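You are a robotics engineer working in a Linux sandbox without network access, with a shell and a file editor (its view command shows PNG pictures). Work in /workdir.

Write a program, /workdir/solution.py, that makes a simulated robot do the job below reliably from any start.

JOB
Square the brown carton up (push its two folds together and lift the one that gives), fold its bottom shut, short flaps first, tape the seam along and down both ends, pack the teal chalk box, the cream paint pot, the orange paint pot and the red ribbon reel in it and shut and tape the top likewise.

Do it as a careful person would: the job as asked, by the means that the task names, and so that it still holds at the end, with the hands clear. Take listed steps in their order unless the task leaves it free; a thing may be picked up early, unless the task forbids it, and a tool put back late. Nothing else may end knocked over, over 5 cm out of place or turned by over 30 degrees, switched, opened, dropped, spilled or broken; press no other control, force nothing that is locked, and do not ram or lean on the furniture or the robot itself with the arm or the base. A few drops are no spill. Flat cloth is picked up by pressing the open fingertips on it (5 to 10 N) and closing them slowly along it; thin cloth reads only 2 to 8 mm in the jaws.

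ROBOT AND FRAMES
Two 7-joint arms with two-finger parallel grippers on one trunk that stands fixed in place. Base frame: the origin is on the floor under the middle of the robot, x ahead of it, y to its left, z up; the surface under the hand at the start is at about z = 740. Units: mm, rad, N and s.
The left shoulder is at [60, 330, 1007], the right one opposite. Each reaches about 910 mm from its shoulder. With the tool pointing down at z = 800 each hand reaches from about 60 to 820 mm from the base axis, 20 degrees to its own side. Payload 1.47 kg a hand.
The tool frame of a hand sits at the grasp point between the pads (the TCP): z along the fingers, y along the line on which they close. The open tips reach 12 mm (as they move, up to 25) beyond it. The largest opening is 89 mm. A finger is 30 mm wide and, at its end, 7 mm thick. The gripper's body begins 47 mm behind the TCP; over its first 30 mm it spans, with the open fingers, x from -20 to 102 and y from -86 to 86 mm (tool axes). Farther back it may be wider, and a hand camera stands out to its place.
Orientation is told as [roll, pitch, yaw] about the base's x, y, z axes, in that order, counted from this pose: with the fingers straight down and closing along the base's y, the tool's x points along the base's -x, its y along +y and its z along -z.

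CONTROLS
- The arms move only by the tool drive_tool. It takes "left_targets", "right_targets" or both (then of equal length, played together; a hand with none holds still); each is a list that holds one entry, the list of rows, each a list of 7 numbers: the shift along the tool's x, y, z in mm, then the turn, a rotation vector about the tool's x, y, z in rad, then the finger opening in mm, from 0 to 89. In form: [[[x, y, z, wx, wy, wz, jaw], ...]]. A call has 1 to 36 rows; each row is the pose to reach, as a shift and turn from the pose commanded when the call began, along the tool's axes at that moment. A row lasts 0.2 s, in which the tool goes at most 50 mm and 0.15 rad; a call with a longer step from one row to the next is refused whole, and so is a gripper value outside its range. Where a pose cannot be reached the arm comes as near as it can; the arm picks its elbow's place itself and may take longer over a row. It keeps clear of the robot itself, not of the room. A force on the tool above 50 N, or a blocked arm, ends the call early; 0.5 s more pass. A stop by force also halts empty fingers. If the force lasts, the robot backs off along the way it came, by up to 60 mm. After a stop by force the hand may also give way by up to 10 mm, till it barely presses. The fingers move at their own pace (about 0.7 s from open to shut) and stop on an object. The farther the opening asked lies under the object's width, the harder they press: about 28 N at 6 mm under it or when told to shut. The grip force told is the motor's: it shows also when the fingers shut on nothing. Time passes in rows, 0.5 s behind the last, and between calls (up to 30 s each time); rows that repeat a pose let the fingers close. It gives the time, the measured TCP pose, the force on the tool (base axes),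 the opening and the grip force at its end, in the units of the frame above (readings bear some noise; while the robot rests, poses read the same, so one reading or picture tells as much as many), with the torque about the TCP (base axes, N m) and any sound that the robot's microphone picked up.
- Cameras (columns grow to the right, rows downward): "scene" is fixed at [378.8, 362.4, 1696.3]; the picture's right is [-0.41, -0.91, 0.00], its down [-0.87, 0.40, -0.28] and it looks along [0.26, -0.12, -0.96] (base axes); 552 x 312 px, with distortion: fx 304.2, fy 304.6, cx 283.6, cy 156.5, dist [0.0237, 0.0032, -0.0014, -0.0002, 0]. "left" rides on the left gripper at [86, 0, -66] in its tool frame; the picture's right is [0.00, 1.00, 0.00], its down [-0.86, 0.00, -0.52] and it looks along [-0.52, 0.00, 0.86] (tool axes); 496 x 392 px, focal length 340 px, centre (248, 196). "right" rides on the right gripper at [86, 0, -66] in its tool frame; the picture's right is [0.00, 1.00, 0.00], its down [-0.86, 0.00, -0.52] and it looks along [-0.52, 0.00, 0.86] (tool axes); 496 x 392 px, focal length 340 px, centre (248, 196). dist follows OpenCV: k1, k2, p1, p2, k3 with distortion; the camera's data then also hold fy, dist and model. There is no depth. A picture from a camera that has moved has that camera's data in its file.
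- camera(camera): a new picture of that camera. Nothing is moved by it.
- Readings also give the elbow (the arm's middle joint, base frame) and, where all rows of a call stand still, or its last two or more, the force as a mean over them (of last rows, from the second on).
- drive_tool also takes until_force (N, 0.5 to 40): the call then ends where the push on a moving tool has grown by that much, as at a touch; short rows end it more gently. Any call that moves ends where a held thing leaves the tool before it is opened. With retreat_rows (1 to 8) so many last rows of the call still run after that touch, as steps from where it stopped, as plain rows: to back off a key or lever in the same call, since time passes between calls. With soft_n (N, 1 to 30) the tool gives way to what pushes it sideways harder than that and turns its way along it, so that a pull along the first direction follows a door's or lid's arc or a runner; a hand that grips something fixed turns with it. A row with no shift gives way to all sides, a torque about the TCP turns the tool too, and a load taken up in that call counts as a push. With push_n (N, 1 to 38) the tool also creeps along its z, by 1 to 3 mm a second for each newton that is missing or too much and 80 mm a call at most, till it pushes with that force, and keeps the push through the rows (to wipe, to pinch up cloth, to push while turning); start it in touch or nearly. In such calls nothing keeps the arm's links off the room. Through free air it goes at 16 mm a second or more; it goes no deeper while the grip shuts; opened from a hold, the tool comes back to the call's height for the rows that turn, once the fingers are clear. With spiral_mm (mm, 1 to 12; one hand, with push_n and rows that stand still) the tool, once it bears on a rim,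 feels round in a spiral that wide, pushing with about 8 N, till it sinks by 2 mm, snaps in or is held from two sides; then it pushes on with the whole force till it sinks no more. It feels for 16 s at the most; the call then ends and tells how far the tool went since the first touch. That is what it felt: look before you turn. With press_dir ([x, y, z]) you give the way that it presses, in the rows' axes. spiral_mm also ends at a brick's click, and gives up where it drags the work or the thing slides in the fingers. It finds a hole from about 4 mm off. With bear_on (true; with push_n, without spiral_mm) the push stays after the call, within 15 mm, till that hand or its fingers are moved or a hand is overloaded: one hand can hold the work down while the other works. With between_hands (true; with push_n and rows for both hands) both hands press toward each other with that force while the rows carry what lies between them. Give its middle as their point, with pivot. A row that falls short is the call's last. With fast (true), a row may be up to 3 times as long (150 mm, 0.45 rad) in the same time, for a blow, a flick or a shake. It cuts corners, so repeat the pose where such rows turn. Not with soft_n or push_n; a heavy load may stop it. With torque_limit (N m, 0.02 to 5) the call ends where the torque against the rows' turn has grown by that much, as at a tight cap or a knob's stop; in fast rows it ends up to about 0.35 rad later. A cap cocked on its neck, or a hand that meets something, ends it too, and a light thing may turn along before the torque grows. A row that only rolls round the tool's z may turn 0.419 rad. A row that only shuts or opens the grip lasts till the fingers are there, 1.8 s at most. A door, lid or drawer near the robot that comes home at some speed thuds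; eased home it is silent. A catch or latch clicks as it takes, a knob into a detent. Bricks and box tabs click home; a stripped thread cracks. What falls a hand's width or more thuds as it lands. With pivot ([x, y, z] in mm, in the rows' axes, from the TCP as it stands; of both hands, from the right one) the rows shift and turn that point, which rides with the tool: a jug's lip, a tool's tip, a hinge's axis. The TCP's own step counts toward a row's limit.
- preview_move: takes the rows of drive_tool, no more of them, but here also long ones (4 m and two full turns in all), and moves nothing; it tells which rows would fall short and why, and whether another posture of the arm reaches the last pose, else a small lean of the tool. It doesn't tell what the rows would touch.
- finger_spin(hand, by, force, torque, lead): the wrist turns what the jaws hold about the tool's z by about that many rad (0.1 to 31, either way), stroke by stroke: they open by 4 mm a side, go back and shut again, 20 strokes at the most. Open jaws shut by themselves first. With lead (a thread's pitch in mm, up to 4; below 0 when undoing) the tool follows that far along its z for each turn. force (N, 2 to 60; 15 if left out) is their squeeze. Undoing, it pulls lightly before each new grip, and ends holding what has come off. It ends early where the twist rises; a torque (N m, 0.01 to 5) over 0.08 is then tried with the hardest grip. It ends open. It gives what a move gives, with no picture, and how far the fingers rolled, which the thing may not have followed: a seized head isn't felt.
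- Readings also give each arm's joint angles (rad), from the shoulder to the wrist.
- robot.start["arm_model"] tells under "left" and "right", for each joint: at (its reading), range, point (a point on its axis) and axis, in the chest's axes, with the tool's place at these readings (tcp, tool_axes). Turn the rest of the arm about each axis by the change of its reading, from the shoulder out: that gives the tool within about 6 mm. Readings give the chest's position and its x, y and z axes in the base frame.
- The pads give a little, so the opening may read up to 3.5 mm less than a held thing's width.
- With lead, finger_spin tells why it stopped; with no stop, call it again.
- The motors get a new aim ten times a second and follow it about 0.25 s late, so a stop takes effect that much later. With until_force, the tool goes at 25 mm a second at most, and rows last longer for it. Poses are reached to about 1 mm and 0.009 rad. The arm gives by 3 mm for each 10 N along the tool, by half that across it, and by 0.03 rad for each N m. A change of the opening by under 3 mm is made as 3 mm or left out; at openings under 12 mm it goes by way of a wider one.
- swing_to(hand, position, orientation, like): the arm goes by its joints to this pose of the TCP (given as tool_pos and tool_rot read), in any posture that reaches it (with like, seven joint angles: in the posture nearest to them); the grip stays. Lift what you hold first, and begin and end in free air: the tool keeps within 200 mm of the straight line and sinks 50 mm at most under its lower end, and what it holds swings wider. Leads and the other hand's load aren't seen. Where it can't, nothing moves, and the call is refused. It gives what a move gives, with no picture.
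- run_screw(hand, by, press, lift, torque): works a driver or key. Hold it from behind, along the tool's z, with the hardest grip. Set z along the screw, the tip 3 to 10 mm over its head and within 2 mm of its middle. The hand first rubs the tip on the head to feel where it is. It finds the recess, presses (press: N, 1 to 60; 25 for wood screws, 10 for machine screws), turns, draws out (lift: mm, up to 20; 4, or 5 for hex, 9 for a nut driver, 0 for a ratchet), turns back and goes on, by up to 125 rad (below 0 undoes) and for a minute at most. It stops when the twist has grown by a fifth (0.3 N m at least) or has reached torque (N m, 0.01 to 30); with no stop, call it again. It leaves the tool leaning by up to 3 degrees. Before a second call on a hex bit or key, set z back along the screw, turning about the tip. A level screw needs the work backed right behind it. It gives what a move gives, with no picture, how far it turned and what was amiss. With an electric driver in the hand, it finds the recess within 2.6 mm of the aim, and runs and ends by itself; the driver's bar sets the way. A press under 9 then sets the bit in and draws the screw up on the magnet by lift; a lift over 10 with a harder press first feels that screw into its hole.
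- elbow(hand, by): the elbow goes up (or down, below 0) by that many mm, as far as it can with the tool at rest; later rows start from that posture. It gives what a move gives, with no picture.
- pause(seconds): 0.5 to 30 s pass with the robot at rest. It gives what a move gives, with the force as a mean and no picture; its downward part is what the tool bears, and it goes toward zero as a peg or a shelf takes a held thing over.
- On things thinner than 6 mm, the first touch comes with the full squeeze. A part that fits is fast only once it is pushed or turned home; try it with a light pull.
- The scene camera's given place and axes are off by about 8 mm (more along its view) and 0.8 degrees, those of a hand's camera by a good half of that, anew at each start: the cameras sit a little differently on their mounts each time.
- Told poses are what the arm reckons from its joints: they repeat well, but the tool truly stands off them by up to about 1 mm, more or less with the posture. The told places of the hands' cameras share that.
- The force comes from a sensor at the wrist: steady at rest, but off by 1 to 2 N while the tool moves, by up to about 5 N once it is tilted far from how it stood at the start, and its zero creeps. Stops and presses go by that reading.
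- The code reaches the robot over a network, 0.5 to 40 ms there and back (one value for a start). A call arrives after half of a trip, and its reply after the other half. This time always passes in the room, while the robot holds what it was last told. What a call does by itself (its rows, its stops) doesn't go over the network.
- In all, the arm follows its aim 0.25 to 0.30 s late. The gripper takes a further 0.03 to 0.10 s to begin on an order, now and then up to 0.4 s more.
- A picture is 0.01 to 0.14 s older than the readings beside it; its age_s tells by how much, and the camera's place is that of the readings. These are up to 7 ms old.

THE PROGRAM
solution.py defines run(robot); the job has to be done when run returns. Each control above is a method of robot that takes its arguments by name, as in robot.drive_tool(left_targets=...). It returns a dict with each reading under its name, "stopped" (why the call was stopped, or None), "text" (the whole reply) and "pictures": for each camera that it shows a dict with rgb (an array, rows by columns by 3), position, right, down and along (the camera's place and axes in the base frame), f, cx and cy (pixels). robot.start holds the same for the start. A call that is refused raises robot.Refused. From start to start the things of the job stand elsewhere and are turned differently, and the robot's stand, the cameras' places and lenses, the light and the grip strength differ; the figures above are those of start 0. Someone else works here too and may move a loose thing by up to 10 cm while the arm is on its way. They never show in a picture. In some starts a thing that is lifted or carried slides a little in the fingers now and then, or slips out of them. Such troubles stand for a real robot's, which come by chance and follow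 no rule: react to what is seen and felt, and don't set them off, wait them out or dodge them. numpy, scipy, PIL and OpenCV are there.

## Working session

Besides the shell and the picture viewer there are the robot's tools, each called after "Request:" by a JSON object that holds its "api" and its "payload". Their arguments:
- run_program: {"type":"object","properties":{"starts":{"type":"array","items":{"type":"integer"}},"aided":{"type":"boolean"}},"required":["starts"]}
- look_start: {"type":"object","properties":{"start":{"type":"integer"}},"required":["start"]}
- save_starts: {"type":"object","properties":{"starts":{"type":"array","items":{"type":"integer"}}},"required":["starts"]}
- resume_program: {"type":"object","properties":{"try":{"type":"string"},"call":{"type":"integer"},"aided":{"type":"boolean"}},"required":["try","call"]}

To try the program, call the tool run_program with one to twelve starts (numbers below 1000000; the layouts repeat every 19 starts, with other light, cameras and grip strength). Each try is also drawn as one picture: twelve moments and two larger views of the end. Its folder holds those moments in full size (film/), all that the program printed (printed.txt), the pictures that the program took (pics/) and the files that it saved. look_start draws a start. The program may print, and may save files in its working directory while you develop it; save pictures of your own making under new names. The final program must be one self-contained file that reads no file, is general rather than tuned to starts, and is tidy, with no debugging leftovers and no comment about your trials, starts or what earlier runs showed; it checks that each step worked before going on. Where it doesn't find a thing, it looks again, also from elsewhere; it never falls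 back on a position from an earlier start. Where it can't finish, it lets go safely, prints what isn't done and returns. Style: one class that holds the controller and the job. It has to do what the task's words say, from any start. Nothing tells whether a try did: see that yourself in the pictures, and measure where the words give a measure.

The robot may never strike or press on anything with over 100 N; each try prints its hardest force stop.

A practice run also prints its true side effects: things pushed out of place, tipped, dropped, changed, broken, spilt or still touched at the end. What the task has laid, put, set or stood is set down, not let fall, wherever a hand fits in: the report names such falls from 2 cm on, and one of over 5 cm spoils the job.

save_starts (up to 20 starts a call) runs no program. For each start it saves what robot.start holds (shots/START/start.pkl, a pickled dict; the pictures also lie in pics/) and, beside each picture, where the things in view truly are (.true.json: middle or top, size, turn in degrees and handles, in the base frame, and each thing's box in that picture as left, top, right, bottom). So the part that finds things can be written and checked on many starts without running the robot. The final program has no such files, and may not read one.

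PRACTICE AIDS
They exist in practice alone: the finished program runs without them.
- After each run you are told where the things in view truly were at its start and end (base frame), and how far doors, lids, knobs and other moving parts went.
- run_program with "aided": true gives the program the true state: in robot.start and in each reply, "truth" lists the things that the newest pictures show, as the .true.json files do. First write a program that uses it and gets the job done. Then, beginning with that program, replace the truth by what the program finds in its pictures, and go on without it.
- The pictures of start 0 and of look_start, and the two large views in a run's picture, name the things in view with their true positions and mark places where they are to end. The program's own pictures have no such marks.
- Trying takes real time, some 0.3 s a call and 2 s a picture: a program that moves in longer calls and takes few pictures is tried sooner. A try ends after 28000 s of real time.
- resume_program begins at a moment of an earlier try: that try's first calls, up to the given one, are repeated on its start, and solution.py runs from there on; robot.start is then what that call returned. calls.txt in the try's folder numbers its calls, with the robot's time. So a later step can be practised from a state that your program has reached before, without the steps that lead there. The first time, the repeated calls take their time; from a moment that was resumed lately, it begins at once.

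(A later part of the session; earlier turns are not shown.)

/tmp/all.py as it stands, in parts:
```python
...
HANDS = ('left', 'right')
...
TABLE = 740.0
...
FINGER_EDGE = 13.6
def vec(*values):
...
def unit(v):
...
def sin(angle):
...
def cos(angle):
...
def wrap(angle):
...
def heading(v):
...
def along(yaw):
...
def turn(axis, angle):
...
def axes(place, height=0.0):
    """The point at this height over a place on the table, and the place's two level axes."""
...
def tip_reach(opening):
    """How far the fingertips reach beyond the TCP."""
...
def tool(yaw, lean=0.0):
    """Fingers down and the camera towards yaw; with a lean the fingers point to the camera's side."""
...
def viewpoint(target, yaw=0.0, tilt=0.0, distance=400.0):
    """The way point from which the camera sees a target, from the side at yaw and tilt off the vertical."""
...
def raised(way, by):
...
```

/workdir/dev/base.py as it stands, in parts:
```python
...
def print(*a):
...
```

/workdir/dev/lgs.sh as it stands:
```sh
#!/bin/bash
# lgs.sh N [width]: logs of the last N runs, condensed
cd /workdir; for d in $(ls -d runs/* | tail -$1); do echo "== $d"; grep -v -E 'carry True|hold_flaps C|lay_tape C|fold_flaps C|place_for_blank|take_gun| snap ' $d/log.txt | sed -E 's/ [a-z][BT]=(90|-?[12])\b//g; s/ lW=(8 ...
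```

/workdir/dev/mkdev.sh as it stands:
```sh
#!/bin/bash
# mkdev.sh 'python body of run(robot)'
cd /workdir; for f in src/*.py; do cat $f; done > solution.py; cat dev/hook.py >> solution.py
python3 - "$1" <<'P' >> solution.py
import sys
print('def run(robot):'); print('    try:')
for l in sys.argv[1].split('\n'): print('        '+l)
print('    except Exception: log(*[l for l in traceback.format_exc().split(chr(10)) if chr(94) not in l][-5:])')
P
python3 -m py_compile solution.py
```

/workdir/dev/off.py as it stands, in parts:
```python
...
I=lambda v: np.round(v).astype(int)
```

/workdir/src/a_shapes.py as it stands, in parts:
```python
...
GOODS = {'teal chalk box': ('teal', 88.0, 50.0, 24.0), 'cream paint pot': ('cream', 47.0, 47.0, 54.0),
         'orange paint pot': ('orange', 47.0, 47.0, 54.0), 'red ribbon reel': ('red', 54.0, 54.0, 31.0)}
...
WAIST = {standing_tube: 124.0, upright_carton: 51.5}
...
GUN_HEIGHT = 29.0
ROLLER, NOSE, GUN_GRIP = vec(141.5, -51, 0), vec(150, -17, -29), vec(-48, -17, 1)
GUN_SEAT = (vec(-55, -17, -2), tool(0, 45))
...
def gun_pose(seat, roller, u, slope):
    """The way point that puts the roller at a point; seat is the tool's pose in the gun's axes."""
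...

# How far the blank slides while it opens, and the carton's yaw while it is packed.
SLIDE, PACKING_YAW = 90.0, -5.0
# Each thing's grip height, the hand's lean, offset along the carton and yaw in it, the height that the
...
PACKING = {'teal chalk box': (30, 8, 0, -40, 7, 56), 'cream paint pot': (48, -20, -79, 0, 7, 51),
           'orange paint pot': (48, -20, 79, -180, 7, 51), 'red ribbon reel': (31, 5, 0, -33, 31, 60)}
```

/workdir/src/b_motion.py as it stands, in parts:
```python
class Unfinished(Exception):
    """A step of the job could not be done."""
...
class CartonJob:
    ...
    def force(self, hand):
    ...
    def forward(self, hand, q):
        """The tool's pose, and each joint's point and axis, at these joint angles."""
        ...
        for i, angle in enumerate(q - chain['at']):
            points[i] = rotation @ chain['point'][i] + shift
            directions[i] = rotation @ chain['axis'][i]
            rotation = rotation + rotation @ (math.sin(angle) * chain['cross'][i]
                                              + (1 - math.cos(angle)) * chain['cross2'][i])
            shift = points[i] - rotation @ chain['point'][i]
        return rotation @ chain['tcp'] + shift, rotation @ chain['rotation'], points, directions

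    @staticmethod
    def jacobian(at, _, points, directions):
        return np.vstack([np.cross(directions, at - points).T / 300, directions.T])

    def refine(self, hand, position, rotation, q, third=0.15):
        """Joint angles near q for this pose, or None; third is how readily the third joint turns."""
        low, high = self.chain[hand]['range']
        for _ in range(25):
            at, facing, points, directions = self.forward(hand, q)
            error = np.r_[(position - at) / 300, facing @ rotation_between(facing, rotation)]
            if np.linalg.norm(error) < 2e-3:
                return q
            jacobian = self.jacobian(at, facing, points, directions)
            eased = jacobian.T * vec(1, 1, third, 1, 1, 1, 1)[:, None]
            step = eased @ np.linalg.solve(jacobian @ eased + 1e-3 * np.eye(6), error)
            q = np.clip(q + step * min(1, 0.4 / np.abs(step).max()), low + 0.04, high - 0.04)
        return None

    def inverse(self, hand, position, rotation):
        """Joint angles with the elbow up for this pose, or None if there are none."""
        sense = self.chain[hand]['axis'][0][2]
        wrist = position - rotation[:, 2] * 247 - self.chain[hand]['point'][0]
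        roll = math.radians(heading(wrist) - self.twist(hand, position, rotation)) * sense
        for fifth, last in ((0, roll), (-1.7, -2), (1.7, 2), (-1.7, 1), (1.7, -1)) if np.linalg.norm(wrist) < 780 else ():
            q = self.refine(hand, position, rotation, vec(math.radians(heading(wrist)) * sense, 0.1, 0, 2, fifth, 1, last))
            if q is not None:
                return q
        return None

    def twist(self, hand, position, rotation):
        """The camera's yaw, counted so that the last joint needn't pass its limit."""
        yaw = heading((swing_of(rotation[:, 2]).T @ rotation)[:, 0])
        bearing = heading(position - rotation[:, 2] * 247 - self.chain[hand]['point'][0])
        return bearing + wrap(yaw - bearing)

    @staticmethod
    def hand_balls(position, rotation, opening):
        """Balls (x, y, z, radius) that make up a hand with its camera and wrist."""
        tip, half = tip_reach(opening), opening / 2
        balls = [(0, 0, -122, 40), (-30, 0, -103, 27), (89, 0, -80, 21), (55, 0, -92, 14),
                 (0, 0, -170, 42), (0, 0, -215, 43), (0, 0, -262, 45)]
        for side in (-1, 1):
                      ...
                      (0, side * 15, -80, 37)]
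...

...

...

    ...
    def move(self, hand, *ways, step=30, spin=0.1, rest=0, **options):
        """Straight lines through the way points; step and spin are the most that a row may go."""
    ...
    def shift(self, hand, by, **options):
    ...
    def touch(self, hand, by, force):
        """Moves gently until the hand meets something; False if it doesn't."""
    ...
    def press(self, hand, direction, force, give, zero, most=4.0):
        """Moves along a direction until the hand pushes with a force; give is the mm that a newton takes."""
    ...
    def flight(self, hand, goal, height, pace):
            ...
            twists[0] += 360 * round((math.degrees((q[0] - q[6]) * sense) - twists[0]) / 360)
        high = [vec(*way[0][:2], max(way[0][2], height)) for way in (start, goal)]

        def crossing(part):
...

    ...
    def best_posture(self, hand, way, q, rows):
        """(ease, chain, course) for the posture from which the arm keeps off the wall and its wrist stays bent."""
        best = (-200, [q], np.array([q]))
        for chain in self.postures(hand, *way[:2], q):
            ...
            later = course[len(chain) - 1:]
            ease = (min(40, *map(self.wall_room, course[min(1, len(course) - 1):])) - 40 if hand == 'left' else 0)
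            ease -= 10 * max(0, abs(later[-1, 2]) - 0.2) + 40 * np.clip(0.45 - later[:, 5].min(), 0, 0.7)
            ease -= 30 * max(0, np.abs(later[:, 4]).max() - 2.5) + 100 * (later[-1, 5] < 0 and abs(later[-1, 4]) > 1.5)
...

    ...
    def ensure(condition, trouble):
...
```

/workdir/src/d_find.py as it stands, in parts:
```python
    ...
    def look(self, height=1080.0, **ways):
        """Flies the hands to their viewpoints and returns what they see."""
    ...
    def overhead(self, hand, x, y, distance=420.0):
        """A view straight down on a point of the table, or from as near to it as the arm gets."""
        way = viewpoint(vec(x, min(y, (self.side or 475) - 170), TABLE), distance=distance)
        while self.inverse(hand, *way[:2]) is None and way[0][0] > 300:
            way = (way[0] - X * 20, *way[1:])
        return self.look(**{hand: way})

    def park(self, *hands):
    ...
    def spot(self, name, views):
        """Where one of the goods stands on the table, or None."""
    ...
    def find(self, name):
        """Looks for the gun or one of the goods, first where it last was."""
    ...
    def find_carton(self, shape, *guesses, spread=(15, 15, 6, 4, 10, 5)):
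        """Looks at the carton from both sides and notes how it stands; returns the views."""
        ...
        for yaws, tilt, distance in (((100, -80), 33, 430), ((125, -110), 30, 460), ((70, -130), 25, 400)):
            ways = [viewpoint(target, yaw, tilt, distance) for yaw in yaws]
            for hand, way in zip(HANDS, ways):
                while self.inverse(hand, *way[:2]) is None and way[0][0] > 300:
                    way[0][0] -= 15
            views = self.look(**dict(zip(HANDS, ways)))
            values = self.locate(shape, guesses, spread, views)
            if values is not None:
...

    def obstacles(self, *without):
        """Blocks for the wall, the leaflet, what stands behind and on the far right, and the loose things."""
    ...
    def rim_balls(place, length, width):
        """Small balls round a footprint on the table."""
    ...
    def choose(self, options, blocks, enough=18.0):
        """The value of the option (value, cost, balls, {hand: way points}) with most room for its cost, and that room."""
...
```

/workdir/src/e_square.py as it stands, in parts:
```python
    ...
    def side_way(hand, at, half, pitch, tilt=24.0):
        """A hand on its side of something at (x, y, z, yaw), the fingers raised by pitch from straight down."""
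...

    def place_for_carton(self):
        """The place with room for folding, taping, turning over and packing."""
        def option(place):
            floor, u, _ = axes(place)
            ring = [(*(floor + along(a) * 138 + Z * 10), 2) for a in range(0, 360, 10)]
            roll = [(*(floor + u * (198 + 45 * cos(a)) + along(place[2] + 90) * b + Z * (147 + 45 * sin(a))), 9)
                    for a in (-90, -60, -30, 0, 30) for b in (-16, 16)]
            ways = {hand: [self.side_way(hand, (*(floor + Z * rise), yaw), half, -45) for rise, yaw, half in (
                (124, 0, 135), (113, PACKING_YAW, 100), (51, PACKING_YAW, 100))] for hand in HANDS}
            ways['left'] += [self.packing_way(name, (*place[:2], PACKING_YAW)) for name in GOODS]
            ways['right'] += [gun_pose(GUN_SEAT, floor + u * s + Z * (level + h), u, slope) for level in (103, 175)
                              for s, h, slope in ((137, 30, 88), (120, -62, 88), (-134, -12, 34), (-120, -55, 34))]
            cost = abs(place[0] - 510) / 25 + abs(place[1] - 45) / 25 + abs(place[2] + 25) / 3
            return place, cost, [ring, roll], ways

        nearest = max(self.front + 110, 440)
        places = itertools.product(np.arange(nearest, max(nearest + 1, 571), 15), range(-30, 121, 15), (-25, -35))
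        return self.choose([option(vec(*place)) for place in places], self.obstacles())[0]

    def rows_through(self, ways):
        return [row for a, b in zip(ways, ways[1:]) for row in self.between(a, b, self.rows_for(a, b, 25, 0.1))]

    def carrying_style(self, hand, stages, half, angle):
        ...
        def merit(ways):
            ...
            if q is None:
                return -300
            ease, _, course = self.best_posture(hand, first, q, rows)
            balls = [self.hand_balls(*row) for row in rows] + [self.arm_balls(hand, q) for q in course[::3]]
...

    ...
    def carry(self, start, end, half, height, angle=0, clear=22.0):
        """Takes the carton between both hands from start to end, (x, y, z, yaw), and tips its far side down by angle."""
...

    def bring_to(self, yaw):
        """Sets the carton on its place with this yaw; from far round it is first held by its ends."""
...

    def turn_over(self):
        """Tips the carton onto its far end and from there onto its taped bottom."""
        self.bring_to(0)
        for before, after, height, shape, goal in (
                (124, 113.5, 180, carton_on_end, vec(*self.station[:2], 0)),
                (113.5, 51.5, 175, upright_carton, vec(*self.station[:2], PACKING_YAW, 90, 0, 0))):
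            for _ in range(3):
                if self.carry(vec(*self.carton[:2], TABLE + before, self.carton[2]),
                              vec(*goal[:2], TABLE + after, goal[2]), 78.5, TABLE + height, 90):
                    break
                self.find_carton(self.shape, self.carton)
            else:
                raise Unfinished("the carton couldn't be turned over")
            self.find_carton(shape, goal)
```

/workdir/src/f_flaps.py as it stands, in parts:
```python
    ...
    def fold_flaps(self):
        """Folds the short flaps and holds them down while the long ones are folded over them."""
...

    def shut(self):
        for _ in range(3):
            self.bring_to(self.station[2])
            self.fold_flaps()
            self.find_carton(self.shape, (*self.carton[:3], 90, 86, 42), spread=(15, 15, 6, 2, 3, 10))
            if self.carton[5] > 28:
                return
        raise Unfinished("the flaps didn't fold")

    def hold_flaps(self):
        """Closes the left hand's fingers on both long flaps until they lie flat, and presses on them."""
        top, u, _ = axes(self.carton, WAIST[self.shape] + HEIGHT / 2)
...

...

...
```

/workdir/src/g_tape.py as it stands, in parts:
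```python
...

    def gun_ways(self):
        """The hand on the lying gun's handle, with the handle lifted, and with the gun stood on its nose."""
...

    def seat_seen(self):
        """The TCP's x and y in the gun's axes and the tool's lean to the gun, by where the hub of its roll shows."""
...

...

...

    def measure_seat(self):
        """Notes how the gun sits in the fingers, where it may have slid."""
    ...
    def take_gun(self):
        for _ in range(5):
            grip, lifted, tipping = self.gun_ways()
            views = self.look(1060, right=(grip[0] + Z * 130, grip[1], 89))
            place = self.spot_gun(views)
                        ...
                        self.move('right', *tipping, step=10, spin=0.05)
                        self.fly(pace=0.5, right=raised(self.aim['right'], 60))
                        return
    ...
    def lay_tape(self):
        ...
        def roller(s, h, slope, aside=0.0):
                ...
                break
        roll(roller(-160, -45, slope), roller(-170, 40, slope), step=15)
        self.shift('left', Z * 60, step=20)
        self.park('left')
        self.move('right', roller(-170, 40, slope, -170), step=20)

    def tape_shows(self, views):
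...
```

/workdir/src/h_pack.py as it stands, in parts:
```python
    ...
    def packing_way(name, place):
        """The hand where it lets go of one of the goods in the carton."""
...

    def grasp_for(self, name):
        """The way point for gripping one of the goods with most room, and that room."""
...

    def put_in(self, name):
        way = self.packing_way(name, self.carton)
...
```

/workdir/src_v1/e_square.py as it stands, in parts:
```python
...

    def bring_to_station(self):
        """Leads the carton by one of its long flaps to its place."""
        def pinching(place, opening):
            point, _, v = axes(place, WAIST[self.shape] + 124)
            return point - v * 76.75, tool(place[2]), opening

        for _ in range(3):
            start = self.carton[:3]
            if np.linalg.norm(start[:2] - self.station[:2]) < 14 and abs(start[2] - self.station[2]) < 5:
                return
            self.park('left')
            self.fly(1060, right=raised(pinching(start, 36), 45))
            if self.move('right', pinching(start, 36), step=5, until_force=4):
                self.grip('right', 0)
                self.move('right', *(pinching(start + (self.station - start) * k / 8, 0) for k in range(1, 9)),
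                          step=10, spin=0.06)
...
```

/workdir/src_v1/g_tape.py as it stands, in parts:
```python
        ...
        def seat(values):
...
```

```bash
cd /workdir
python3 - <<'E'
def sub(p, old, new, n=1):
    s=open(p).read(); assert s.count(old)>=1, (p, old); open(p,'w').write(s.replace(old,new))
def between(p, a, b, new):
    s=open(p).read(); i=s.index(a); k=s.index(b,i) if b else len(s); open(p,'w').write(s[:i]+new+s[k:])
sub('src/a_shapes.py','''# How far the blank slides while it opens, and the carton's yaw while it is packed.
SLIDE, PACKING_YAW = 90.0, -5.0''','''# How far the blank slides while it opens.
SLIDE = 90.0''')
# motion
sub('src/b_motion.py','''        high = [vec(*way[0][:2], max(way[0][2], height)) for way in (start, goal)]
''','''        high = [self.within_reach(hand, raised(way, height - way[0][2]))[0] if height > way[0][2] else way[0]
                for way in (start, goal)]
''')
sub('src/b_motion.py','''    def twist(self, hand, position, rotation):''','''    def within_reach(self, hand, way):
        """The way point, drawn towards the shoulder if the arm is too short for it."""
        outward = (way[0] - self.chain[hand]['point'][0]) * (1, 1, 0)
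        for back in range(0, 180, 15) if np.linalg.norm(outward) > 450 else ():
            if self.inverse(hand, way[0] + unit(outward) * (10 - back), way[1]) is not None:
                return (way[0] - unit(outward) * back, *way[1:])
        return way

    def twist(self, hand, position, rotation):''')
sub('src/b_motion.py','''            ease = (min(40, *map(self.wall_room, course[min(1, len(course) - 1):])) - 40 if hand == 'left' else 0)
''','''            room = min(map(self.wall_room, course[min(1, len(course) - 1):])) if hand == 'left' else np.inf
            swivel = max(abs(self.forward(hand, angles)[3][3, 2]) for angles in (*later[::4], later[-1]))
            ease = -max(0, 34 - room) ** 2 / 20 - 150 * max(0, swivel - 0.35) ** 2
''')
sub('src/b_motion.py',"best = (-200, [q], np.array([q]))","best = (-999, [q], np.array([q]))")
sub('src/e_square.py',"                return -300\n","                return -2000\n")
# find
sub('src/d_find.py','''        way = viewpoint(vec(x, min(y, (self.side or 475) - 170), TABLE), distance=distance)
        while self.inverse(hand, *way[:2]) is None and way[0][0] > 300:
            way = (way[0] - X * 20, *way[1:])
        return self.look(**{hand: way})
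''','''        way = viewpoint(vec(min(x, 820), min(y, (self.side or 475) - 170), TABLE), distance=distance)
        return self.look(**{hand: self.within_reach(hand, way)})
''')
sub('src/d_find.py','''            ways = [viewpoint(target, yaw, tilt, distance) for yaw in yaws]
            for hand, way in zip(HANDS, ways):
                while self.inverse(hand, *way[:2]) is None and way[0][0] > 300:
                    way[0][0] -= 15
            views = self.look(**dict(zip(HANDS, ways)))
''','''            views = self.look(**{hand: self.within_reach(hand, viewpoint(target, yaw, tilt, distance))
                                 for hand, yaw in zip(HANDS, yaws)})
''')
# station
between('src/e_square.py','    def place_for_carton(self):','    def rows_through(','''    def place_for_carton(self):
        """The place with room for folding, taping, turning over and packing."""
        def option(place):
            floor, u, v = axes(place)
            ring = [(*(floor + along(a) * 138 + Z * 10), 2) for a in range(0, 360, 10)]
            roll = [(*(floor + u * (198 + 45 * cos(a)) + v * b + Z * (147 + 45 * sin(a))), 9)
                    for a in (-90, -60, -30, 0, 30) for b in (-16, 16)]
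            ways = {hand: [self.side_way(hand, (*(floor + Z * rise), yaw), half, -45) for rise, yaw, half in (
                (124, 0, 135), (113, place[2], 100), (51, place[2], 100))] for hand in HANDS}
            ways['left'] += [self.packing_way(name, place) for name in GOODS]
            ways['right'] += [gun_pose(GUN_SEAT, floor + u * s + Z * (level + h), u, slope) for level in (103, 175)
                              for s, h, slope in ((137, 30, 88), (120, -62, 88), (-134, -12, 34), (-120, -55, 34))]
            cost = abs(place[0] - 510) / 25 + abs(place[1] - 45) / 25 + abs(place[2] + 14) / 2 + abs(floor @ v - 175) / 20
            return place, cost, [ring, roll], ways

        nearest = max(self.front + 110, 440)
        places = itertools.product(np.arange(nearest, max(nearest + 1, 571), 15), range(0, 121, 15), (-10, -14, -18))
        # The taping arm clears the robot's body only where the seam's line passes it on the left.
        places = [vec(*place) for place in places if 140 < vec(*place[:2], 0) @ along(place[2] + 90) < 210]
        return self.choose(map(option, places), self.obstacles())[0]

''')
between('src/e_square.py','    def turn_over(self):',None,'''    def turn_over(self):
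        """Tips the carton onto its far end and from there onto its taped bottom."""
        for before, after, height, shape, goal in (
                (124, 113.5, 180, carton_on_end, self.station),
                (113.5, 51.5, 175, upright_carton, vec(*self.station, 90, 0, 0))):
            for _ in range(3):
                if self.carry(vec(*self.carton[:2], TABLE + before, self.carton[2]),
                              vec(*goal[:2], TABLE + after, goal[2]), 78.5, TABLE + height, 90):
                    break
                self.find_carton(self.shape, self.carton)
            else:
                raise Unfinished("the carton couldn't be turned over")
            self.find_carton(shape, goal)
''')
between('src/e_square.py','    def bring_to(self, yaw):','    def turn_over(','''    def bring_to_station(self):
        """Sets the carton on its place; from far round it is first held by its ends."""
        level = TABLE + WAIST[self.shape] + 10
        for _ in range(5):
            place = self.carton[:3]
            if np.linalg.norm(place[:2] - self.station[:2]) < 14 and abs(place[2] - self.station[2]) < 3:
                return
            across, half, goal = (90, 113.5, -52) if place[2] < -62 else (0, 78.5, self.station[2])
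            if self.carry(vec(*place[:2], level, place[2] + across), vec(*self.station[:2], level, goal + across),
                          half, level + 12):
                place = (*self.station[:2], goal)
            self.find_carton(self.shape, (*place, *self.carton[3:]))
        raise Unfinished("the carton couldn't be brought to its place")

''')
between('src/f_flaps.py','    def shut(self):','    def hold_flaps(','''    def shut(self):
        for _ in range(3):
            self.bring_to_station()
            self.fold_flaps()
            self.find_carton(self.shape, *((*self.carton[:3], 90, *folds) for folds in ((86, 42), (65, 3))),
                             spread=(15, 15, 6, 2, 5, 10))
            if self.carton[5] > 28:
                return
        raise Unfinished("the flaps didn't fold")

''')
# gun
between('src/g_tape.py','    def gun_ways(self):','    def seat_seen(','''    def gun_ways(self, slid=0.0):
        """The hand on the lying gun's handle, with the handle lifted, and on the way to standing the gun on its nose.

        slid is how far the gun has slid out of the fingers.
        """
        place = self.places['gun']
        middle, u, v = axes(place, GUN_HEIGHT)
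        grip, nose = (middle + turn(Z, place[2]) @ point for point in (GUN_GRIP - X * slid, NOSE))
        arms = [turn(v, 27 + more) @ (grip - nose) for more in range(0, 36, 5)]
        lifted = vec(*grip[:2], nose[2] + arms[0][2])
        drawn = u * np.clip(np.linalg.norm((grip - self.chain['right']['point'][0])[:2]) - 500, 0, 100)
        tipping = [(lifted + arm - arms[0] - drawn * k / 7, tool(place[2], 20 - 5 * k), 0) for k, arm in enumerate(arms)]
        return (grip, tool(place[2], 20), 20), (lifted, tool(place[2], 20), 20), tipping[1:]

''')
sub('src/g_tape.py',"self.fly(pace=0.5, right=raised(self.aim['right'], 60))","self.fly(pace=0.5, right=self.within_reach('right', raised(self.aim['right'], 60)))")
sub('src/g_tape.py','''        grip, lifted, tipping = self.gun_ways()
        self.fly(990, 0.6,''','''        grip, lifted, tipping = self.gun_ways(GUN_SEAT[0][0] - self.seat[0][0])
        self.fly(990, 0.6,''')
sub('src/g_tape.py',"roll(roller(-160, -45, slope), roller(-170, 40, slope), step=15)","roll(roller(-150, -45, slope), roller(-155, 40, slope), step=15)")
sub('src/g_tape.py',"        self.move('right', roller(-170, 40, slope, -170), step=20)\n","        self.move('right', roller(-120, 50, slope), roller(40, 50, 80, -170), step=20, spin=0.06)\n        self.measure_seat()\n")
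# goods
between('src/h_pack.py','    def grasp_for(self, name):','    def put_in(','''    @staticmethod
    def grasps(name, place, step):
        """Options for gripping one of the goods at a place as it is held in the carton."""
        _, length, width, _ = GOODS[name]
        grip, lean = PACKING[name][:2]
        for yaw in (place[2], place[2] + 180) if length > width else range(0, 360, step):
            way = (axes(place, grip)[0], tool(yaw, lean), width + 18)
            yield way, abs(wrap(yaw)) / 45, [], {'left': [way, raised(way, 110)]}

    def around(self, name):
        return self.obstacles(name) + [(*self.carton[:3], 116, 81, 0, 920)]

    def draw_in(self, name):
        """Slides one of the goods under the fingertips to where the hand can take it."""
        _, length, width, height = GOODS[name]
        place, options = self.places[name], []
        for bearing, distance in itertools.product(range(150, 301, 25), (45, 70, 100, 130)):
            by = along(bearing) * distance
            swept = [self.rim_balls(place + by * part, length, width) * (1, 1, 1, -8) for part in (0.4, 0.7, 1)]
            options += [(by, cost + distance / 20, swept, ways) for _, cost, _, ways in self.grasps(name, place + by, 45)]
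        by, _ = self.choose(options, self.around(name), 24)
        options = []
        for yaw, lean in itertools.product(range(0, 360, 30), (0, -15, 15, -30, 30, -45, 45)):
            rotation = tool(yaw, lean)
            way = (axes(place, height)[0] - rotation @ vec(-FINGER_EDGE * np.sign(lean), 0, tip_reach(0)), rotation, 0)
            options.append((way, abs(lean) / 8 + abs(wrap(yaw)) / 60, [],
                            {'left': [raised(way, 50), (way[0] + by, rotation, 0)]}))
        way, room = self.choose(options, self.around(name), 24)
        self.ensure(room > 0 and self.fly(1000, left=raised(way, 40)), f"the {name} is out of reach")
        self.move('left', raised(way, 7), step=10, rest=2)
        zero = self.force('left')
        if self.touch('left', -Z * 14, 2.5):
            self.press('left', -Z, 6, 0.3, zero)
            self.shift('left', by, step=8)
            self.places[name] = place + by
        self.shift('left', Z * 50, step=15)

    def pick(self, name):
        width = GOODS[name][2]
        for _ in range(8):
            way, room = self.choose(self.grasps(name, self.places[name], 10), self.around(name))
            if room < 7:
                self.draw_in(name)
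                self.find(name)
                continue
            place = self.spot(name, self.look(1000, left=raised(way, 110)))
            if place is None or np.linalg.norm((place - self.places[name])[:2]) > 12:
                self.find(name)
                continue
            self.places[name] = place
            way, _ = self.choose(self.grasps(name, place, 10), self.around(name))
            self.fly(left=raised(way, 50))
            if self.move('left', way, step=5, until_force=5):
                self.grip('left', 0)
                if abs(self.width('left') - width) < 6:
                    self.held['left'] = (name, self.width('left'))
                    self.shift('left', Z * 30, step=6, rest=2)
                    return
                self.grip('left', way[2])
            self.shift('left', Z * 80, step=15)
            self.find(name)
        raise Unfinished(f"the {name} couldn't be picked up")

''')
E
cat > dev/t16.py <<'E'
from off import *
for i in range(19):
    j=room(i); ch=j.choose; rooms=[]
    def c2(o,b,*k):
        v=ch(o,b,*k); rooms.append(round(v[1])); j.last=v[0]; return v
    j.choose=c2
    t=time.time(); st=j.place_for_carton(); j.carton=st; r0=rooms[-1]; t1=time.time()-t
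    g,l,tp=j.gun_ways()
    def slack(p,R):
        return next((d for d in range(60,-150,-5) if j.inverse('right',p+unit(p-vec(60,-330,p[2]))*d,R) is not None),None)
    out=[]
    class Stop(Exception): pass
    def fly(*a,**k): raise Stop
    j.fly=fly
    for n in GOODS:
        w,r=j.choose(j.grasps(n,j.places[n],10),j.around(n))
        if r<7:
            got=[]; 
            def c3(o,b,*k):
                v=ch(o,b,*k); got.append(v); return v
            j.choose=c3; t=time.time()
            try: j.draw_in(n)
            except (Stop,Unfinished): pass
            j.choose=c2; R=got[1][0][1]
            out.append('%s %d: by%s %d yaw%d z%s %d (%.0fs)'%(n[:3],r,I(got[0][0][:2]),got[0][1],heading(R[:,0]),I(R[:2,2]*10),got[1][1],time.time()-t))
        j.places={k:v for k,v in j.places.items() if k!=n}
    print(i,I(st),r0,'%.0fs'%t1,'gun',slack(*tp[-1][:2]),*out)
E
cd dev; python3 t16.py
```

```text
0 [511  45 -14] 18 0s gun 55 red -100: by[-42 -15] 24 yaw0 z[3 0] 24 (0s)
1 [440  90 -14] 17 0s gun 60
2 [440  60 -14] 18 0s gun 60
3 [485  60 -14] 18 0s gun 60 tea -29: by[   9 -100] 24 yaw-59 z[-2  4] 24 (0s)
4 [500  45 -14] 18 0s gun 60
5 [513  45 -14] 18 0s gun 50
6 [497  90 -14] 18 0s gun 40 tea -8: by[-32 -32] 22 yaw-59 z[-1  2] 24 (0s)
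7 [547  75 -10] 18 0s gun 25 red -19: by[-24 -66] 24 yaw-90 z[0 5] 24 (0s)
8 [509  45 -14] 18 0s gun 35
9 [491  45 -14] 17 0s gun 55 cre 4: by[-15 -42] 24 yaw-59 z[-2  4] 24 (0s)
10 [462  60 -14] 18 0s gun 35
11 [546  75 -10] 18 0s gun 35 tea 1: by[-32 -32] 24 yaw-90 z[0 3] 24 (0s) red -100: by[-42 -15] 24 yaw29 z[2 1] 24 (0s)
12 [470  60 -14] 18 0s gun 60
13 [440  60 -14] 12 0s gun 60
14 [440  60 -14] 14 0s gun 60
15 [500  45 -14] 18 0s gun 35
16 [485  60 -14] 18 0s gun 60 tea -37: by[-34 -94] 24 yaw-59 z[-2  4] 24 (0s) red 2: by[-61  35] 24 yaw0 z[5 0] 22 (0s)
17 [511  45 -14] 18 0s gun 40
18 [440 120 -10] 18 0s gun 60
```

```bash
cd /workdir; dev/mkdev.sh "j=Dev(robot); j.work()"
```

```text
(no output)
```

Request:
{"api": "run_program", "payload": {"starts": [8,15,16], "aided": true}}

```text
start 8: the program ran to its end; ended at 889 s after 361 calls; force stops 0; side effects: none; picture: runs/064_start8/film.png
truly, at the start (base frame, mm): brown carton middle [588.0, 56.0, 742.0], turned -110.0 degrees; teal chalk box middle [679.0, 376.0, 752.0], turned 40.0 degrees; brown carton inside top [548.0, 71.0, 818.0], turned -110.0 degrees; cream paint pot middle [463.0, 251.0, 767.0], turned -128.0 degrees; orange paint pot middle [546.0, 353.0, 767.0], turned -134.0 degrees; red ribbon reel middle [670.0, 224.0, 755.0], turned -6.0 degrees; brown carton back bottom flap middle [454.0, -54.0, 751.0], turned to 0.0 degrees (shut 90.0, open 0.0); brown carton back wall middle [535.0, -84.0, 751.0], turned to 178.0 degrees (shut 90.0, open 0.0); brown carton front bottom flap middle [507.0, 87.0, 742.0], turned to 0.0 degrees (shut 90.0, open 0.0); brown carton back top flap middle [616.0, -114.0, 751.0], turned to 0.0 degrees (shut 90.0, open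 0.0); brown carton left bottom flap middle [523.0, 118.0, 748.0], turned to 0.0 degrees (shut 90.0, open 0.0); brown carton left wall middle [600.0, 89.0, 748.0], turned to 2.0 degrees (shut 90.0, open 0.0); brown carton front top flap middle [669.0, 26.0, 742.0], turned to 0.0 degrees (shut 90.0, open 0.0); brown carton left top flap middle [677.0, 60.0, 748.0], turned to 0.0 degrees (shut 90.0, open 0.0); red tape gun middle [700.0, -286.0, 769.0], turned 2.0 degrees
truly, at the end (base frame, mm): brown carton middle [494.0, -31.0, 790.0], turned 166.0 degrees; brown carton right top flap middle [440.0, 61.0, 834.0], turned to 90.0 degrees (shut 90.0, open 0.0); brown carton back top flap middle [521.0, 81.0, 838.0], turned to 90.3 degrees (shut 90.0, open 0.0); brown carton right wall middle [403.0, 70.0, 790.0], turned to 90.1 degrees (shut 90.0, open 0.0); brown carton back wall middle [530.0, 118.0, 790.0], turned to 89.9 degrees (shut 90.0, open 0.0); brown carton front top flap middle [503.0, 6.0, 838.0], turned to 90.2 degrees (shut 90.0, open 0.0); brown carton left top flap middle [584.0, 26.0, 834.0], turned to 90.0 degrees (shut 90.0, open 0.0)
truly, parts that move: brown carton back bottom flap turns from 90 (shut) to 0 (open) degrees: 0 at the start, 0 to 90.3 on the way, 90 at the end; brown carton back wall turns from 90 (shut) to 0 (open) degrees: 178 at the start, 45 to 178 on the way, 89.9 at the end; brown carton front bottom flap turns from 90 (shut) to 0 (open) degrees: 0 at the start, -0.6 to 90.3 on the way, 90 at the end; brown carton back top flap turns from 90 (shut) to 0 (open) degrees: 0 at the start, 0 to 90.3 on the way, 90.3 at the end; brown carton left bottom flap turns from 90 (shut) to 0 (open) degrees: 0 at the start, 0 to 90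 on the way, 89.7 at the end; brown carton left wall turns from 90 (shut) to 0 (open) degrees: 2 at the start, 2 to 135 on the way, 90.1 at the end; brown carton front top flap turns from 90 (shut) to 0 (open) degrees: 0 at the start, -1.8 to 90.3 on the way, 90.2 at the end; brown carton left top flap turns from 90 (shut) to 0 (open) degrees: 0 at the start, 0 to 90.3 on the way, 90 at the end

start 15: the program ran to its end; ended at 931 s after 381 calls; force stops 0; side effects: none; picture: runs/064_start15/film.png
truly, at the start (base frame, mm): brown carton middle [557.0, 173.0, 742.0], turned -110.0 degrees; teal chalk box middle [396.0, 341.0, 752.0], turned 107.0 degrees; brown carton inside top [517.0, 187.0, 818.0], turned -110.0 degrees; cream paint pot middle [457.0, 469.0, 767.0], turned 103.0 degrees; orange paint pot middle [552.0, 428.0, 767.0], turned 108.0 degrees; red ribbon reel middle [724.0, 413.0, 755.0], turned -141.0 degrees; brown carton back bottom flap middle [425.0, 61.0, 751.0], turned to 0.0 degrees (shut 90.0, open 0.0); brown carton back wall middle [506.0, 32.0, 751.0], turned to 178.0 degrees (shut 90.0, open 0.0); brown carton left bottom flap middle [491.0, 234.0, 748.0], turned to 0.0 degrees (shut 90.0, open 0.0); brown carton front bottom flap middle [476.0, 202.0, 742.0], turned to 0.0 degrees (shut 90.0, open 0.0); brown carton back top flap middle [587.0, 3.0, 751.0], turned to 0.0 degrees (shut 90.0, open 0.0); brown carton left wall middle [569.0, 206.0, 748.0], turned to 2.0 degrees (shut 90.0, open 0.0); brown carton front top flap middle [638.0, 144.0, 742.0], turned to 0.0 degrees (shut 90.0, open 0.0); brown carton left top flap middle [646.0, 178.0, 748.0], turned to 0.0 degrees (shut 90.0, open 0.0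)
truly, at the end (base frame, mm): brown carton middle [498.0, -32.0, 790.0], turned 167.0 degrees; brown carton right top flap middle [444.0, 59.0, 834.0], turned to 90.0 degrees (shut 90.0, open 0.0); brown carton right wall middle [407.0, 68.0, 790.0], turned to 90.1 degrees (shut 90.0, open 0.0); brown carton back top flap middle [525.0, 80.0, 838.0], turned to 90.3 degrees (shut 90.0, open 0.0); red rose pick middle [475.0, -457.0, 777.0], turned -27.0 degrees; brown carton back wall middle [534.0, 117.0, 790.0], turned to 89.9 degrees (shut 90.0, open 0.0); brown carton front top flap middle [507.0, 5.0, 838.0], turned to 90.2 degrees (shut 90.0, open 0.0); orange pumpkin pick middle [550.0, -458.0, 782.0], turned -121.0 degrees; orange pumpkin pick middle [478.0, -530.0, 782.0], turned 20.0 degrees; brown carton left top flap middle [588.0, 26.0, 834.0], turned to 90.0 degrees (shut 90.0, open 0.0); red tape gun middle [602.0, -237.0, 769.0], turned 5.0 degrees
truly, parts that move: brown carton back bottom flap turns from 90 (shut) to 0 (open) degrees: 0 at the start, -0.5 to 90.3 on the way, 90 at the end; brown carton back wall turns from 90 (shut) to 0 (open) degrees: 178 at the start, 45 to 178 on the way, 89.9 at the end; brown carton left bottom flap turns from 90 (shut) to 0 (open) degrees: 0 at the start, 0 to 90 on the way, 89.7 at the end; brown carton front bottom flap turns from 90 (shut) to 0 (open) degrees: 0 at the start, -1.1 to 90.3 on the way, 90 at the end; brown carton back top flap turns from 90 (shut) to 0 (open) degrees: 0 at the start, -0.3 to 90.3 on the way, 90.3 at the end; brown carton left wall turns from 90 (shut) to 0 (open) degrees: 2 at the start, 2 to 135 on the way, 90.1 at the end; brown carton front top flap turns from 90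 (shut) to 0 (open) degrees: 0 at the start, -2.6 to 90.3 on the way, 90.2 at the end; brown carton left top flap turns from 90 (shut) to 0 (open) degrees: 0 at the start, 0 to 90 on the way, 90 at the end

start 16: the program ran to its end; ended at 251 s after 108 calls; force stops 2, the hardest at 64 N; side effects: none; picture: runs/064_start16/film.png
truly, at the start (base frame, mm): brown carton middle [485.0, 150.0, 742.0], turned -90.0 degrees; teal chalk box middle [566.0, 488.0, 752.0], turned -26.0 degrees; brown carton inside top [443.0, 150.0, 818.0], turned -90.0 degrees; cream paint pot middle [349.0, 390.0, 767.0], turned -175.0 degrees; orange paint pot middle [674.0, 435.0, 767.0], turned -33.0 degrees; red ribbon reel middle [712.0, 340.0, 755.0], turned -7.0 degrees; brown carton back wall middle [485.0, 0.0, 751.0], turned to 178.0 degrees (shut 90.0, open 0.0); brown carton back bottom flap middle [399.0, 0.0, 751.0], turned to 0.0 degrees (shut 90.0, open 0.0); brown carton front bottom flap middle [399.0, 150.0, 742.0], turned to 0.0 degrees (shut 90.0, open 0.0); brown carton left wall middle [485.0, 185.0, 748.0], turned to 2.0 degrees (shut 90.0, open 0.0); brown carton left bottom flap middle [403.0, 185.0, 748.0], turned to 0.0 degrees (shut 90.0, open 0.0); brown carton back top flap middle [571.0, 0.0, 751.0], turned to 0.0 degrees (shut 90.0, open 0.0); brown carton front top flap middle [571.0, 150.0, 742.0], turned to 0.0 degrees (shut 90.0, open 0.0); brown carton left top flap middle [567.0, 185.0, 748.0], turned to 0.0 degrees (shut 90.0, open 0.0); carton leaflet middle [824.0, 75.0, 873.0], turned -90.0 degrees; red tape gun middle [519.0, -246.0, 769.0], turned 10.0 degrees
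truly, at the end (base frame, mm): brown carton middle [456.0, -98.0, 864.0], turned -33.0 degrees; teal chalk box middle [566.0, 488.0, 752.0], turned -26.0 degrees; brown carton inside top [499.0, -34.0, 906.0], turned -33.0 degrees; cream paint pot middle [349.0, 390.0, 767.0], turned -175.0 degrees; orange paint pot middle [674.0, 435.0, 767.0], turned -33.0 degrees; red ribbon reel middle [712.0, 340.0, 755.0], turned -7.0 degrees; brown carton back bottom flap middle [542.0, 36.0, 949.0], turned to -8.4 degrees (shut 90.0, open 0.0); brown carton left bottom flap middle [402.0, 30.0, 946.0], turned to -4.6 degrees (shut 90.0, open 0.0); brown carton back wall middle [539.0, 31.0, 863.0], turned to 89.3 degrees (shut 90.0, open 0.0); brown carton front bottom flap middle [457.0, -98.0, 950.0], turned to 0.1 degrees (shut 90.0, open 0.0); brown carton left wall middle [404.0, 28.0, 864.0], turned to 90.7 degrees (shut 90.0, open 0.0); brown carton right bottom flap middle [591.0, -95.0, 946.0], turned to 0.0 degrees (shut 90.0, open 0.0); brown carton back top flap middle [542.0, 37.0, 777.0], turned to -9.9 degrees (shut 90.0, open 0.0); brown carton right wall middle [591.0, -95.0, 864.0], turned to 90.7 degrees (shut 90.0, open 0.0); brown carton left top flap middle [403.0, 28.0, 781.0], turned to -1.2 degrees (shut 90.0, open 0.0); brown carton front top flap middle [457.0, -98.0, 778.0], turned to 1.2 degrees (shut 90.0, open 0.0)
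truly, parts that move: brown carton back wall turns from 90 (shut) to 0 (open) degrees: 178 at the start, 45 to 178 on the way, 89.3 at the end; brown carton back bottom flap turns from 90 (shut) to 0 (open) degrees: 0 at the start, -23.8 to 1.5 on the way, -8.4 at the end; brown carton front bottom flap turns from 90 (shut) to 0 (open) degrees: 0 at the start, 0 to 0.1 on the way, 0.1 at the end; brown carton left wall turns from 90 (shut) to 0 (open) degrees: 2 at the start, 2 to 135 on the way, 90.7 at the end; brown carton left bottom flap turns from 90 (shut) to 0 (open) degrees: 0 at the start, -15.7 to 0 on the way, -4.6 at the end; brown carton back top flap turns from 90 (shut) to 0 (open) degrees: 0 at the start, -21.8 to 1 on the way, -9.9 at the end; brown carton front top flap turns from 90 (shut) to 0 (open) degrees: 0 at the start, -1.1 to 1.5 on the way, 1.2 at the end; brown carton left top flap turns from 90 (shut) to 0 (open) degrees: 0 at the start, -1.2 to 0 on the way, -1.2 at the end
Stopped: the long flap isn't where it should be. Not done: shutting the bottom, taping the bottom, turning it over, packing, shutting the top, taping the top.
```

```bash
cd /workdir; dev/lgs.sh 3 150
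```

```text
== runs/064_start15
#31 find cream paint pot [454.1 465.4 -3.9] cre[-3 -4 0]
#31 survey [ 530.6 100.8 -109.4 2. ] 285.0 524.0 (759.0, 74.0, 0) tea[-2 -3 0] cre[-3 -4 0] ora[-2 -2 0] red[-2 -1 0] gun[ 0 -2 1]
#47 fc lying_tube [525.4 77.2 -91.5 2. ] [0.96] C[528 154 742] y-92 t0 lW=2
#57 take_folds 372.9564312637317 0.82
#76 fc lying_tube [523.2 5.5 -91.5 82.4] [0.24, 0.92] lW=83
#76 place_for_carton [515. 45. -14.]
#88 fc st [515.5 43.8 -90.5 89.4 -0. 0.8] [0.85] C[439 45 864] y-90
#99 fc st [515. 43.1 -51.8 89.9 0.6 0.7] [0.75, 0.75] C[454 -3 864] y-51
#111 fc st [513.5 43.3 -14.4 89.7 0.8 0.7] [0.77, 0.77] C[494 -30 864] y-14
#133 fc st [510.9 44.6 -13. 92.1 86. 43.4] [0.62, 0.39, 0.62, 0.39] C[498 -30 864] y-12 bB=40 fB=48 lB=88 lW=92 rB=88
#145 seat_seen [-55.1 -13.9 49.9] 0.78 true 46.0 [-56.1 -18. 2.3]
#149 seat_seen [-56. -15.1 48.1] 0.89 true 45.2 [-55.6 -17. 3.1]
#195 seat_seen [-62.3 -15.1 47.8] 0.96 true 45.7 [-61.7 -17.5 1.7]
#201 put_gun_back (([ 600, -234, 769]), 5.0, 0)
#206 fc st [511.4 41.6 -10.5 90.9 90. 90.9] [0.76, 0.76] C[497 -32 864] y-10
#206 tape_shows [0.67, 0.0, 1.0]
#219 fc carton_on_end [513.3 44.3 -14.3] [0.8, 0.8] C[495 -29 854] y-104
#232 fc up [514.1 43.8 -13.9 89.6 1.1 2.8] [0.78, 0.78] C[495 -29 790] y166
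#241 pick teal chalk box 50.0 [ 1 -1 -2 28 2 5 -16]
#246 put_in teal chalk box (([515, 43, 759]), 126.0, 0) C[495 -29 790] y166
#252 pick cream paint pot 46.4 [-1 2 -1 23 -4 8 -9]
#258 put_in cream paint pot (([436, 61, 774]), 154.0, 0) C[495 -31 790] y167
#264 pick orange paint pot 46.4 [ 1 5 -3 18 0 12 -5]
#270 put_in orange paint pot (([592, 25, 774]), -66.0, 0) C[495 -31 790] y166
#278 pick red ribbon reel 53.6 [ 1 10 -4 11 3 12 22]
#284 put_in red ribbon reel (([516, 42, 787]), 34.0, 0) C[495 -31 790] y166
#287 fc up [513.2 42.7 -13.4 89.7 1. 2.2] [0.77, 0.77] C[495 -31 790] y166
#309 fc up [513. 43.3 -13.3 91.5 86.7 42.6] [0.72, 0.4, 0.72, 0.4] C[495 -31 790] y166 bT=40 fT=43 lT=86 rT=86
#321 seat_seen [-55.5 -13.6 49.7] 0.79 true 46.6 [-56. -17.9 0.9]
#325 seat_seen [-56.1 -15.3 47.8] 0.94 true 45.9 [-55.1 -17.6 1.8]
#370 seat_seen [-57. -14.6 47.9] 0.96 true 45.9 [-56.3 -17.1 1.2]
#376 put_gun_back (([ 602, -237, 769]), 5.0, 0)
#379 fc up [515.8 41.5 -13.5 89.6 90. 108. ] [0.75, 0.75] C[498 -32 790] y167
#379 tape_shows [1.0, 1.0, 1.0]
== runs/064_start16
#25 survey [485.4 74.1 -89.9 2. ] 287.0 524.0 (734.0, 74.0, 0) tea[-2 -1 1] cre[ 0 -1 0] ora[ 0 -1 0] red[0 0 0] gun[ 1 -1 0]
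#37 take_folds 372.30263742208166 0.93
#54 fc lying_tube [486.5 25.5 -89.8 81.3] [0.31, 0.8, 0.8, 0.17, 0.01, 0.84, 0.8, 0.19, 0.2, 0.19] lW=82
#54 place_for_carton [485. 60. -14.]
#65 fc st [486.2 59.2 -90. 89. 0.4 0.9] [0.79, 0.79] C[409 60 864] y-90
#76 fc st [485.2 59. -52.1 91.1 0.8 1.2] [0.79, 0.79] C[424 13 864] y-52
 #83 SHORT carry<bring_to_station right row 14 (row 14: joint 2, 7 at its end (1 is at the shoulder); short by 8.0 mm and 0.017 rad)
 #85 SHORT carry<bring_to_station right row 2 (row 2: joint 2, 7 at its end (1 is at the shoulder); short by 10.0 mm and 0.017 rad)
#89 fc st [482.4 59.5 -14.8 87.4 0.5 1.8] [0.83, 0.84] C[461 -13 864] y-14 lW=88
 #96 STOP fold_flaps<shut stopped in row 3 (left hand): the force on the tool passed its limit at 64 N (the readings
 #98 STOP fold_flaps<shut stopped in row 5 (left hand): the force on the tool passed its limit at 57 N (the readings
#107 fold_flaps RAISED Unfinished("the long flap isn't where it should be") C[ 477 -108 871] y-40 t89 bB=-7 bT=-12 lB=-7 lW=106
Stopped: the long flap isn't where it should be. Not done: shutting the bottom, taping the bottom, turning it over, packing, shutting the top, taping the top.
== runs/064_start8
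#26 survey [ 560.6 -13.9 -110.4 2. ] 383.0 476.0 (818.0, -4.0, -4) tea[-1 0 -1] cre[-1 -1 0] ora[-1 0 0] red[-1 0 0] gun[-1 -1 0]
#40 fc lying_tube [559.7 -10.5 -92.5 2.2] [0.97] C[563 64 742] y-93 t0 lW=2
#50 take_folds 372.5573352800007 0.82
#69 fc lying_tube [554. -85.3 -93.3 82.9] [0.22, 0.96] lW=83
#69 place_for_carton [508. 45. -14.]
#81 fc st [508.7 45.1 -90.6 90.1 0.2 0.6] [0.87] C[432 45 864] y-90
#93 fc st [507. 46.2 -52. 90.6 -0. 0.6] [0.83, 0.83] C[447 -2 864] y-52
#105 fc st [508.7 44.7 -14.1 89.5 0.3 0.9] [0.85, 0.85] C[490 -30 864] y-14
#127 fc st [504.7 48.4 -12.6 91.8 83.9 43.8] [0.6, 0.39, 0.6, 0.39] C[491 -30 864] y-13 bB=40 fB=48 lB=88 lW=92 rB=88
#136 seat_seen [-55.8 -16.4 46.8] 0.90 true 45.6 [-55.4 -17.5 -1.8]
#140 seat_seen [-57.8 -16.3 45.6] 1.00 true 45.3 [-55.7 -17.3 -2. ]
#183 seat_seen [-58.2 -15.4 44.3] 1.00 true 44.4 [-56. -17. -1.6]
#189 put_gun_back (([ 701, -288, 769]), 2.0, 0)
#192 fc st [503.6 45.6 -11.8 89.7 90. 99.8] [0.78, 0.78] C[489 -30 864] y-11
#192 tape_shows [1.0, 0.86, 0.86]
#207 fc carton_on_end [506.9 45.7 -13.9] [0.8, 0.8] C[490 -30 854] y-104
#220 fc up [508.2 45.4 -13.9 89.5 0.5 2.8] [0.84, 0.84] C[490 -29 790] y166
#228 pick teal chalk box 49.9 [ 2 7 -3 17 2 7 5]
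#233 put_in teal chalk box (([507, 47, 759]), -54.0, 0) C[490 -29 790] y166
#239 pick cream paint pot 46.4 [ 4 3 -2 21 1 11 1]
#244 put_in cream paint pot (([431, 64, 774]), -142.0, 0) C[490 -30 790] y166
#250 pick orange paint pot 46.0 [ 2 5 -2 18 1 12 -1]
#256 put_in orange paint pot (([585, 27, 774]), 32.0, 0) C[490 -30 790] y166
#262 pick red ribbon reel 53.5 [ 3 6 -2 17 1 8 1]
#267 put_in red ribbon reel (([508, 47, 787]), -53.0, 0) C[490 -30 790] y166
#270 fc up [508.1 45. -13.8 89.4 0.7 2.6] [0.81, 0.81] C[490 -30 790] y166
#291 fc up [506.9 46.5 -13.8 90.3 86. 43.1] [0.77, 0.44, 0.77, 0.44] C[490 -30 790] y166 bT=40 fT=44 lT=86 rT=86
#301 seat_seen [-56.3 -17.2 47.1] 0.97 true 45.1 [-56.4 -17.3 -1.5]
#305 seat_seen [-57.5 -16.6 45.8] 0.97 true 45.4 [-55.6 -17.3 -1.8]
#348 seat_seen [-58.2 -15.4 43.4] 1.00 true 43.5 [-55.8 -17.2 -1.6]
#354 put_gun_back (([ 702, -289, 769]), 2.0, 0)
#359 fc up [511. 43.9 -13.8 89.2 90. 95.2] [0.75, 0.75] C[494 -31 790] y166
#359 tape_shows [1.0, 1.0, 1.0]
```

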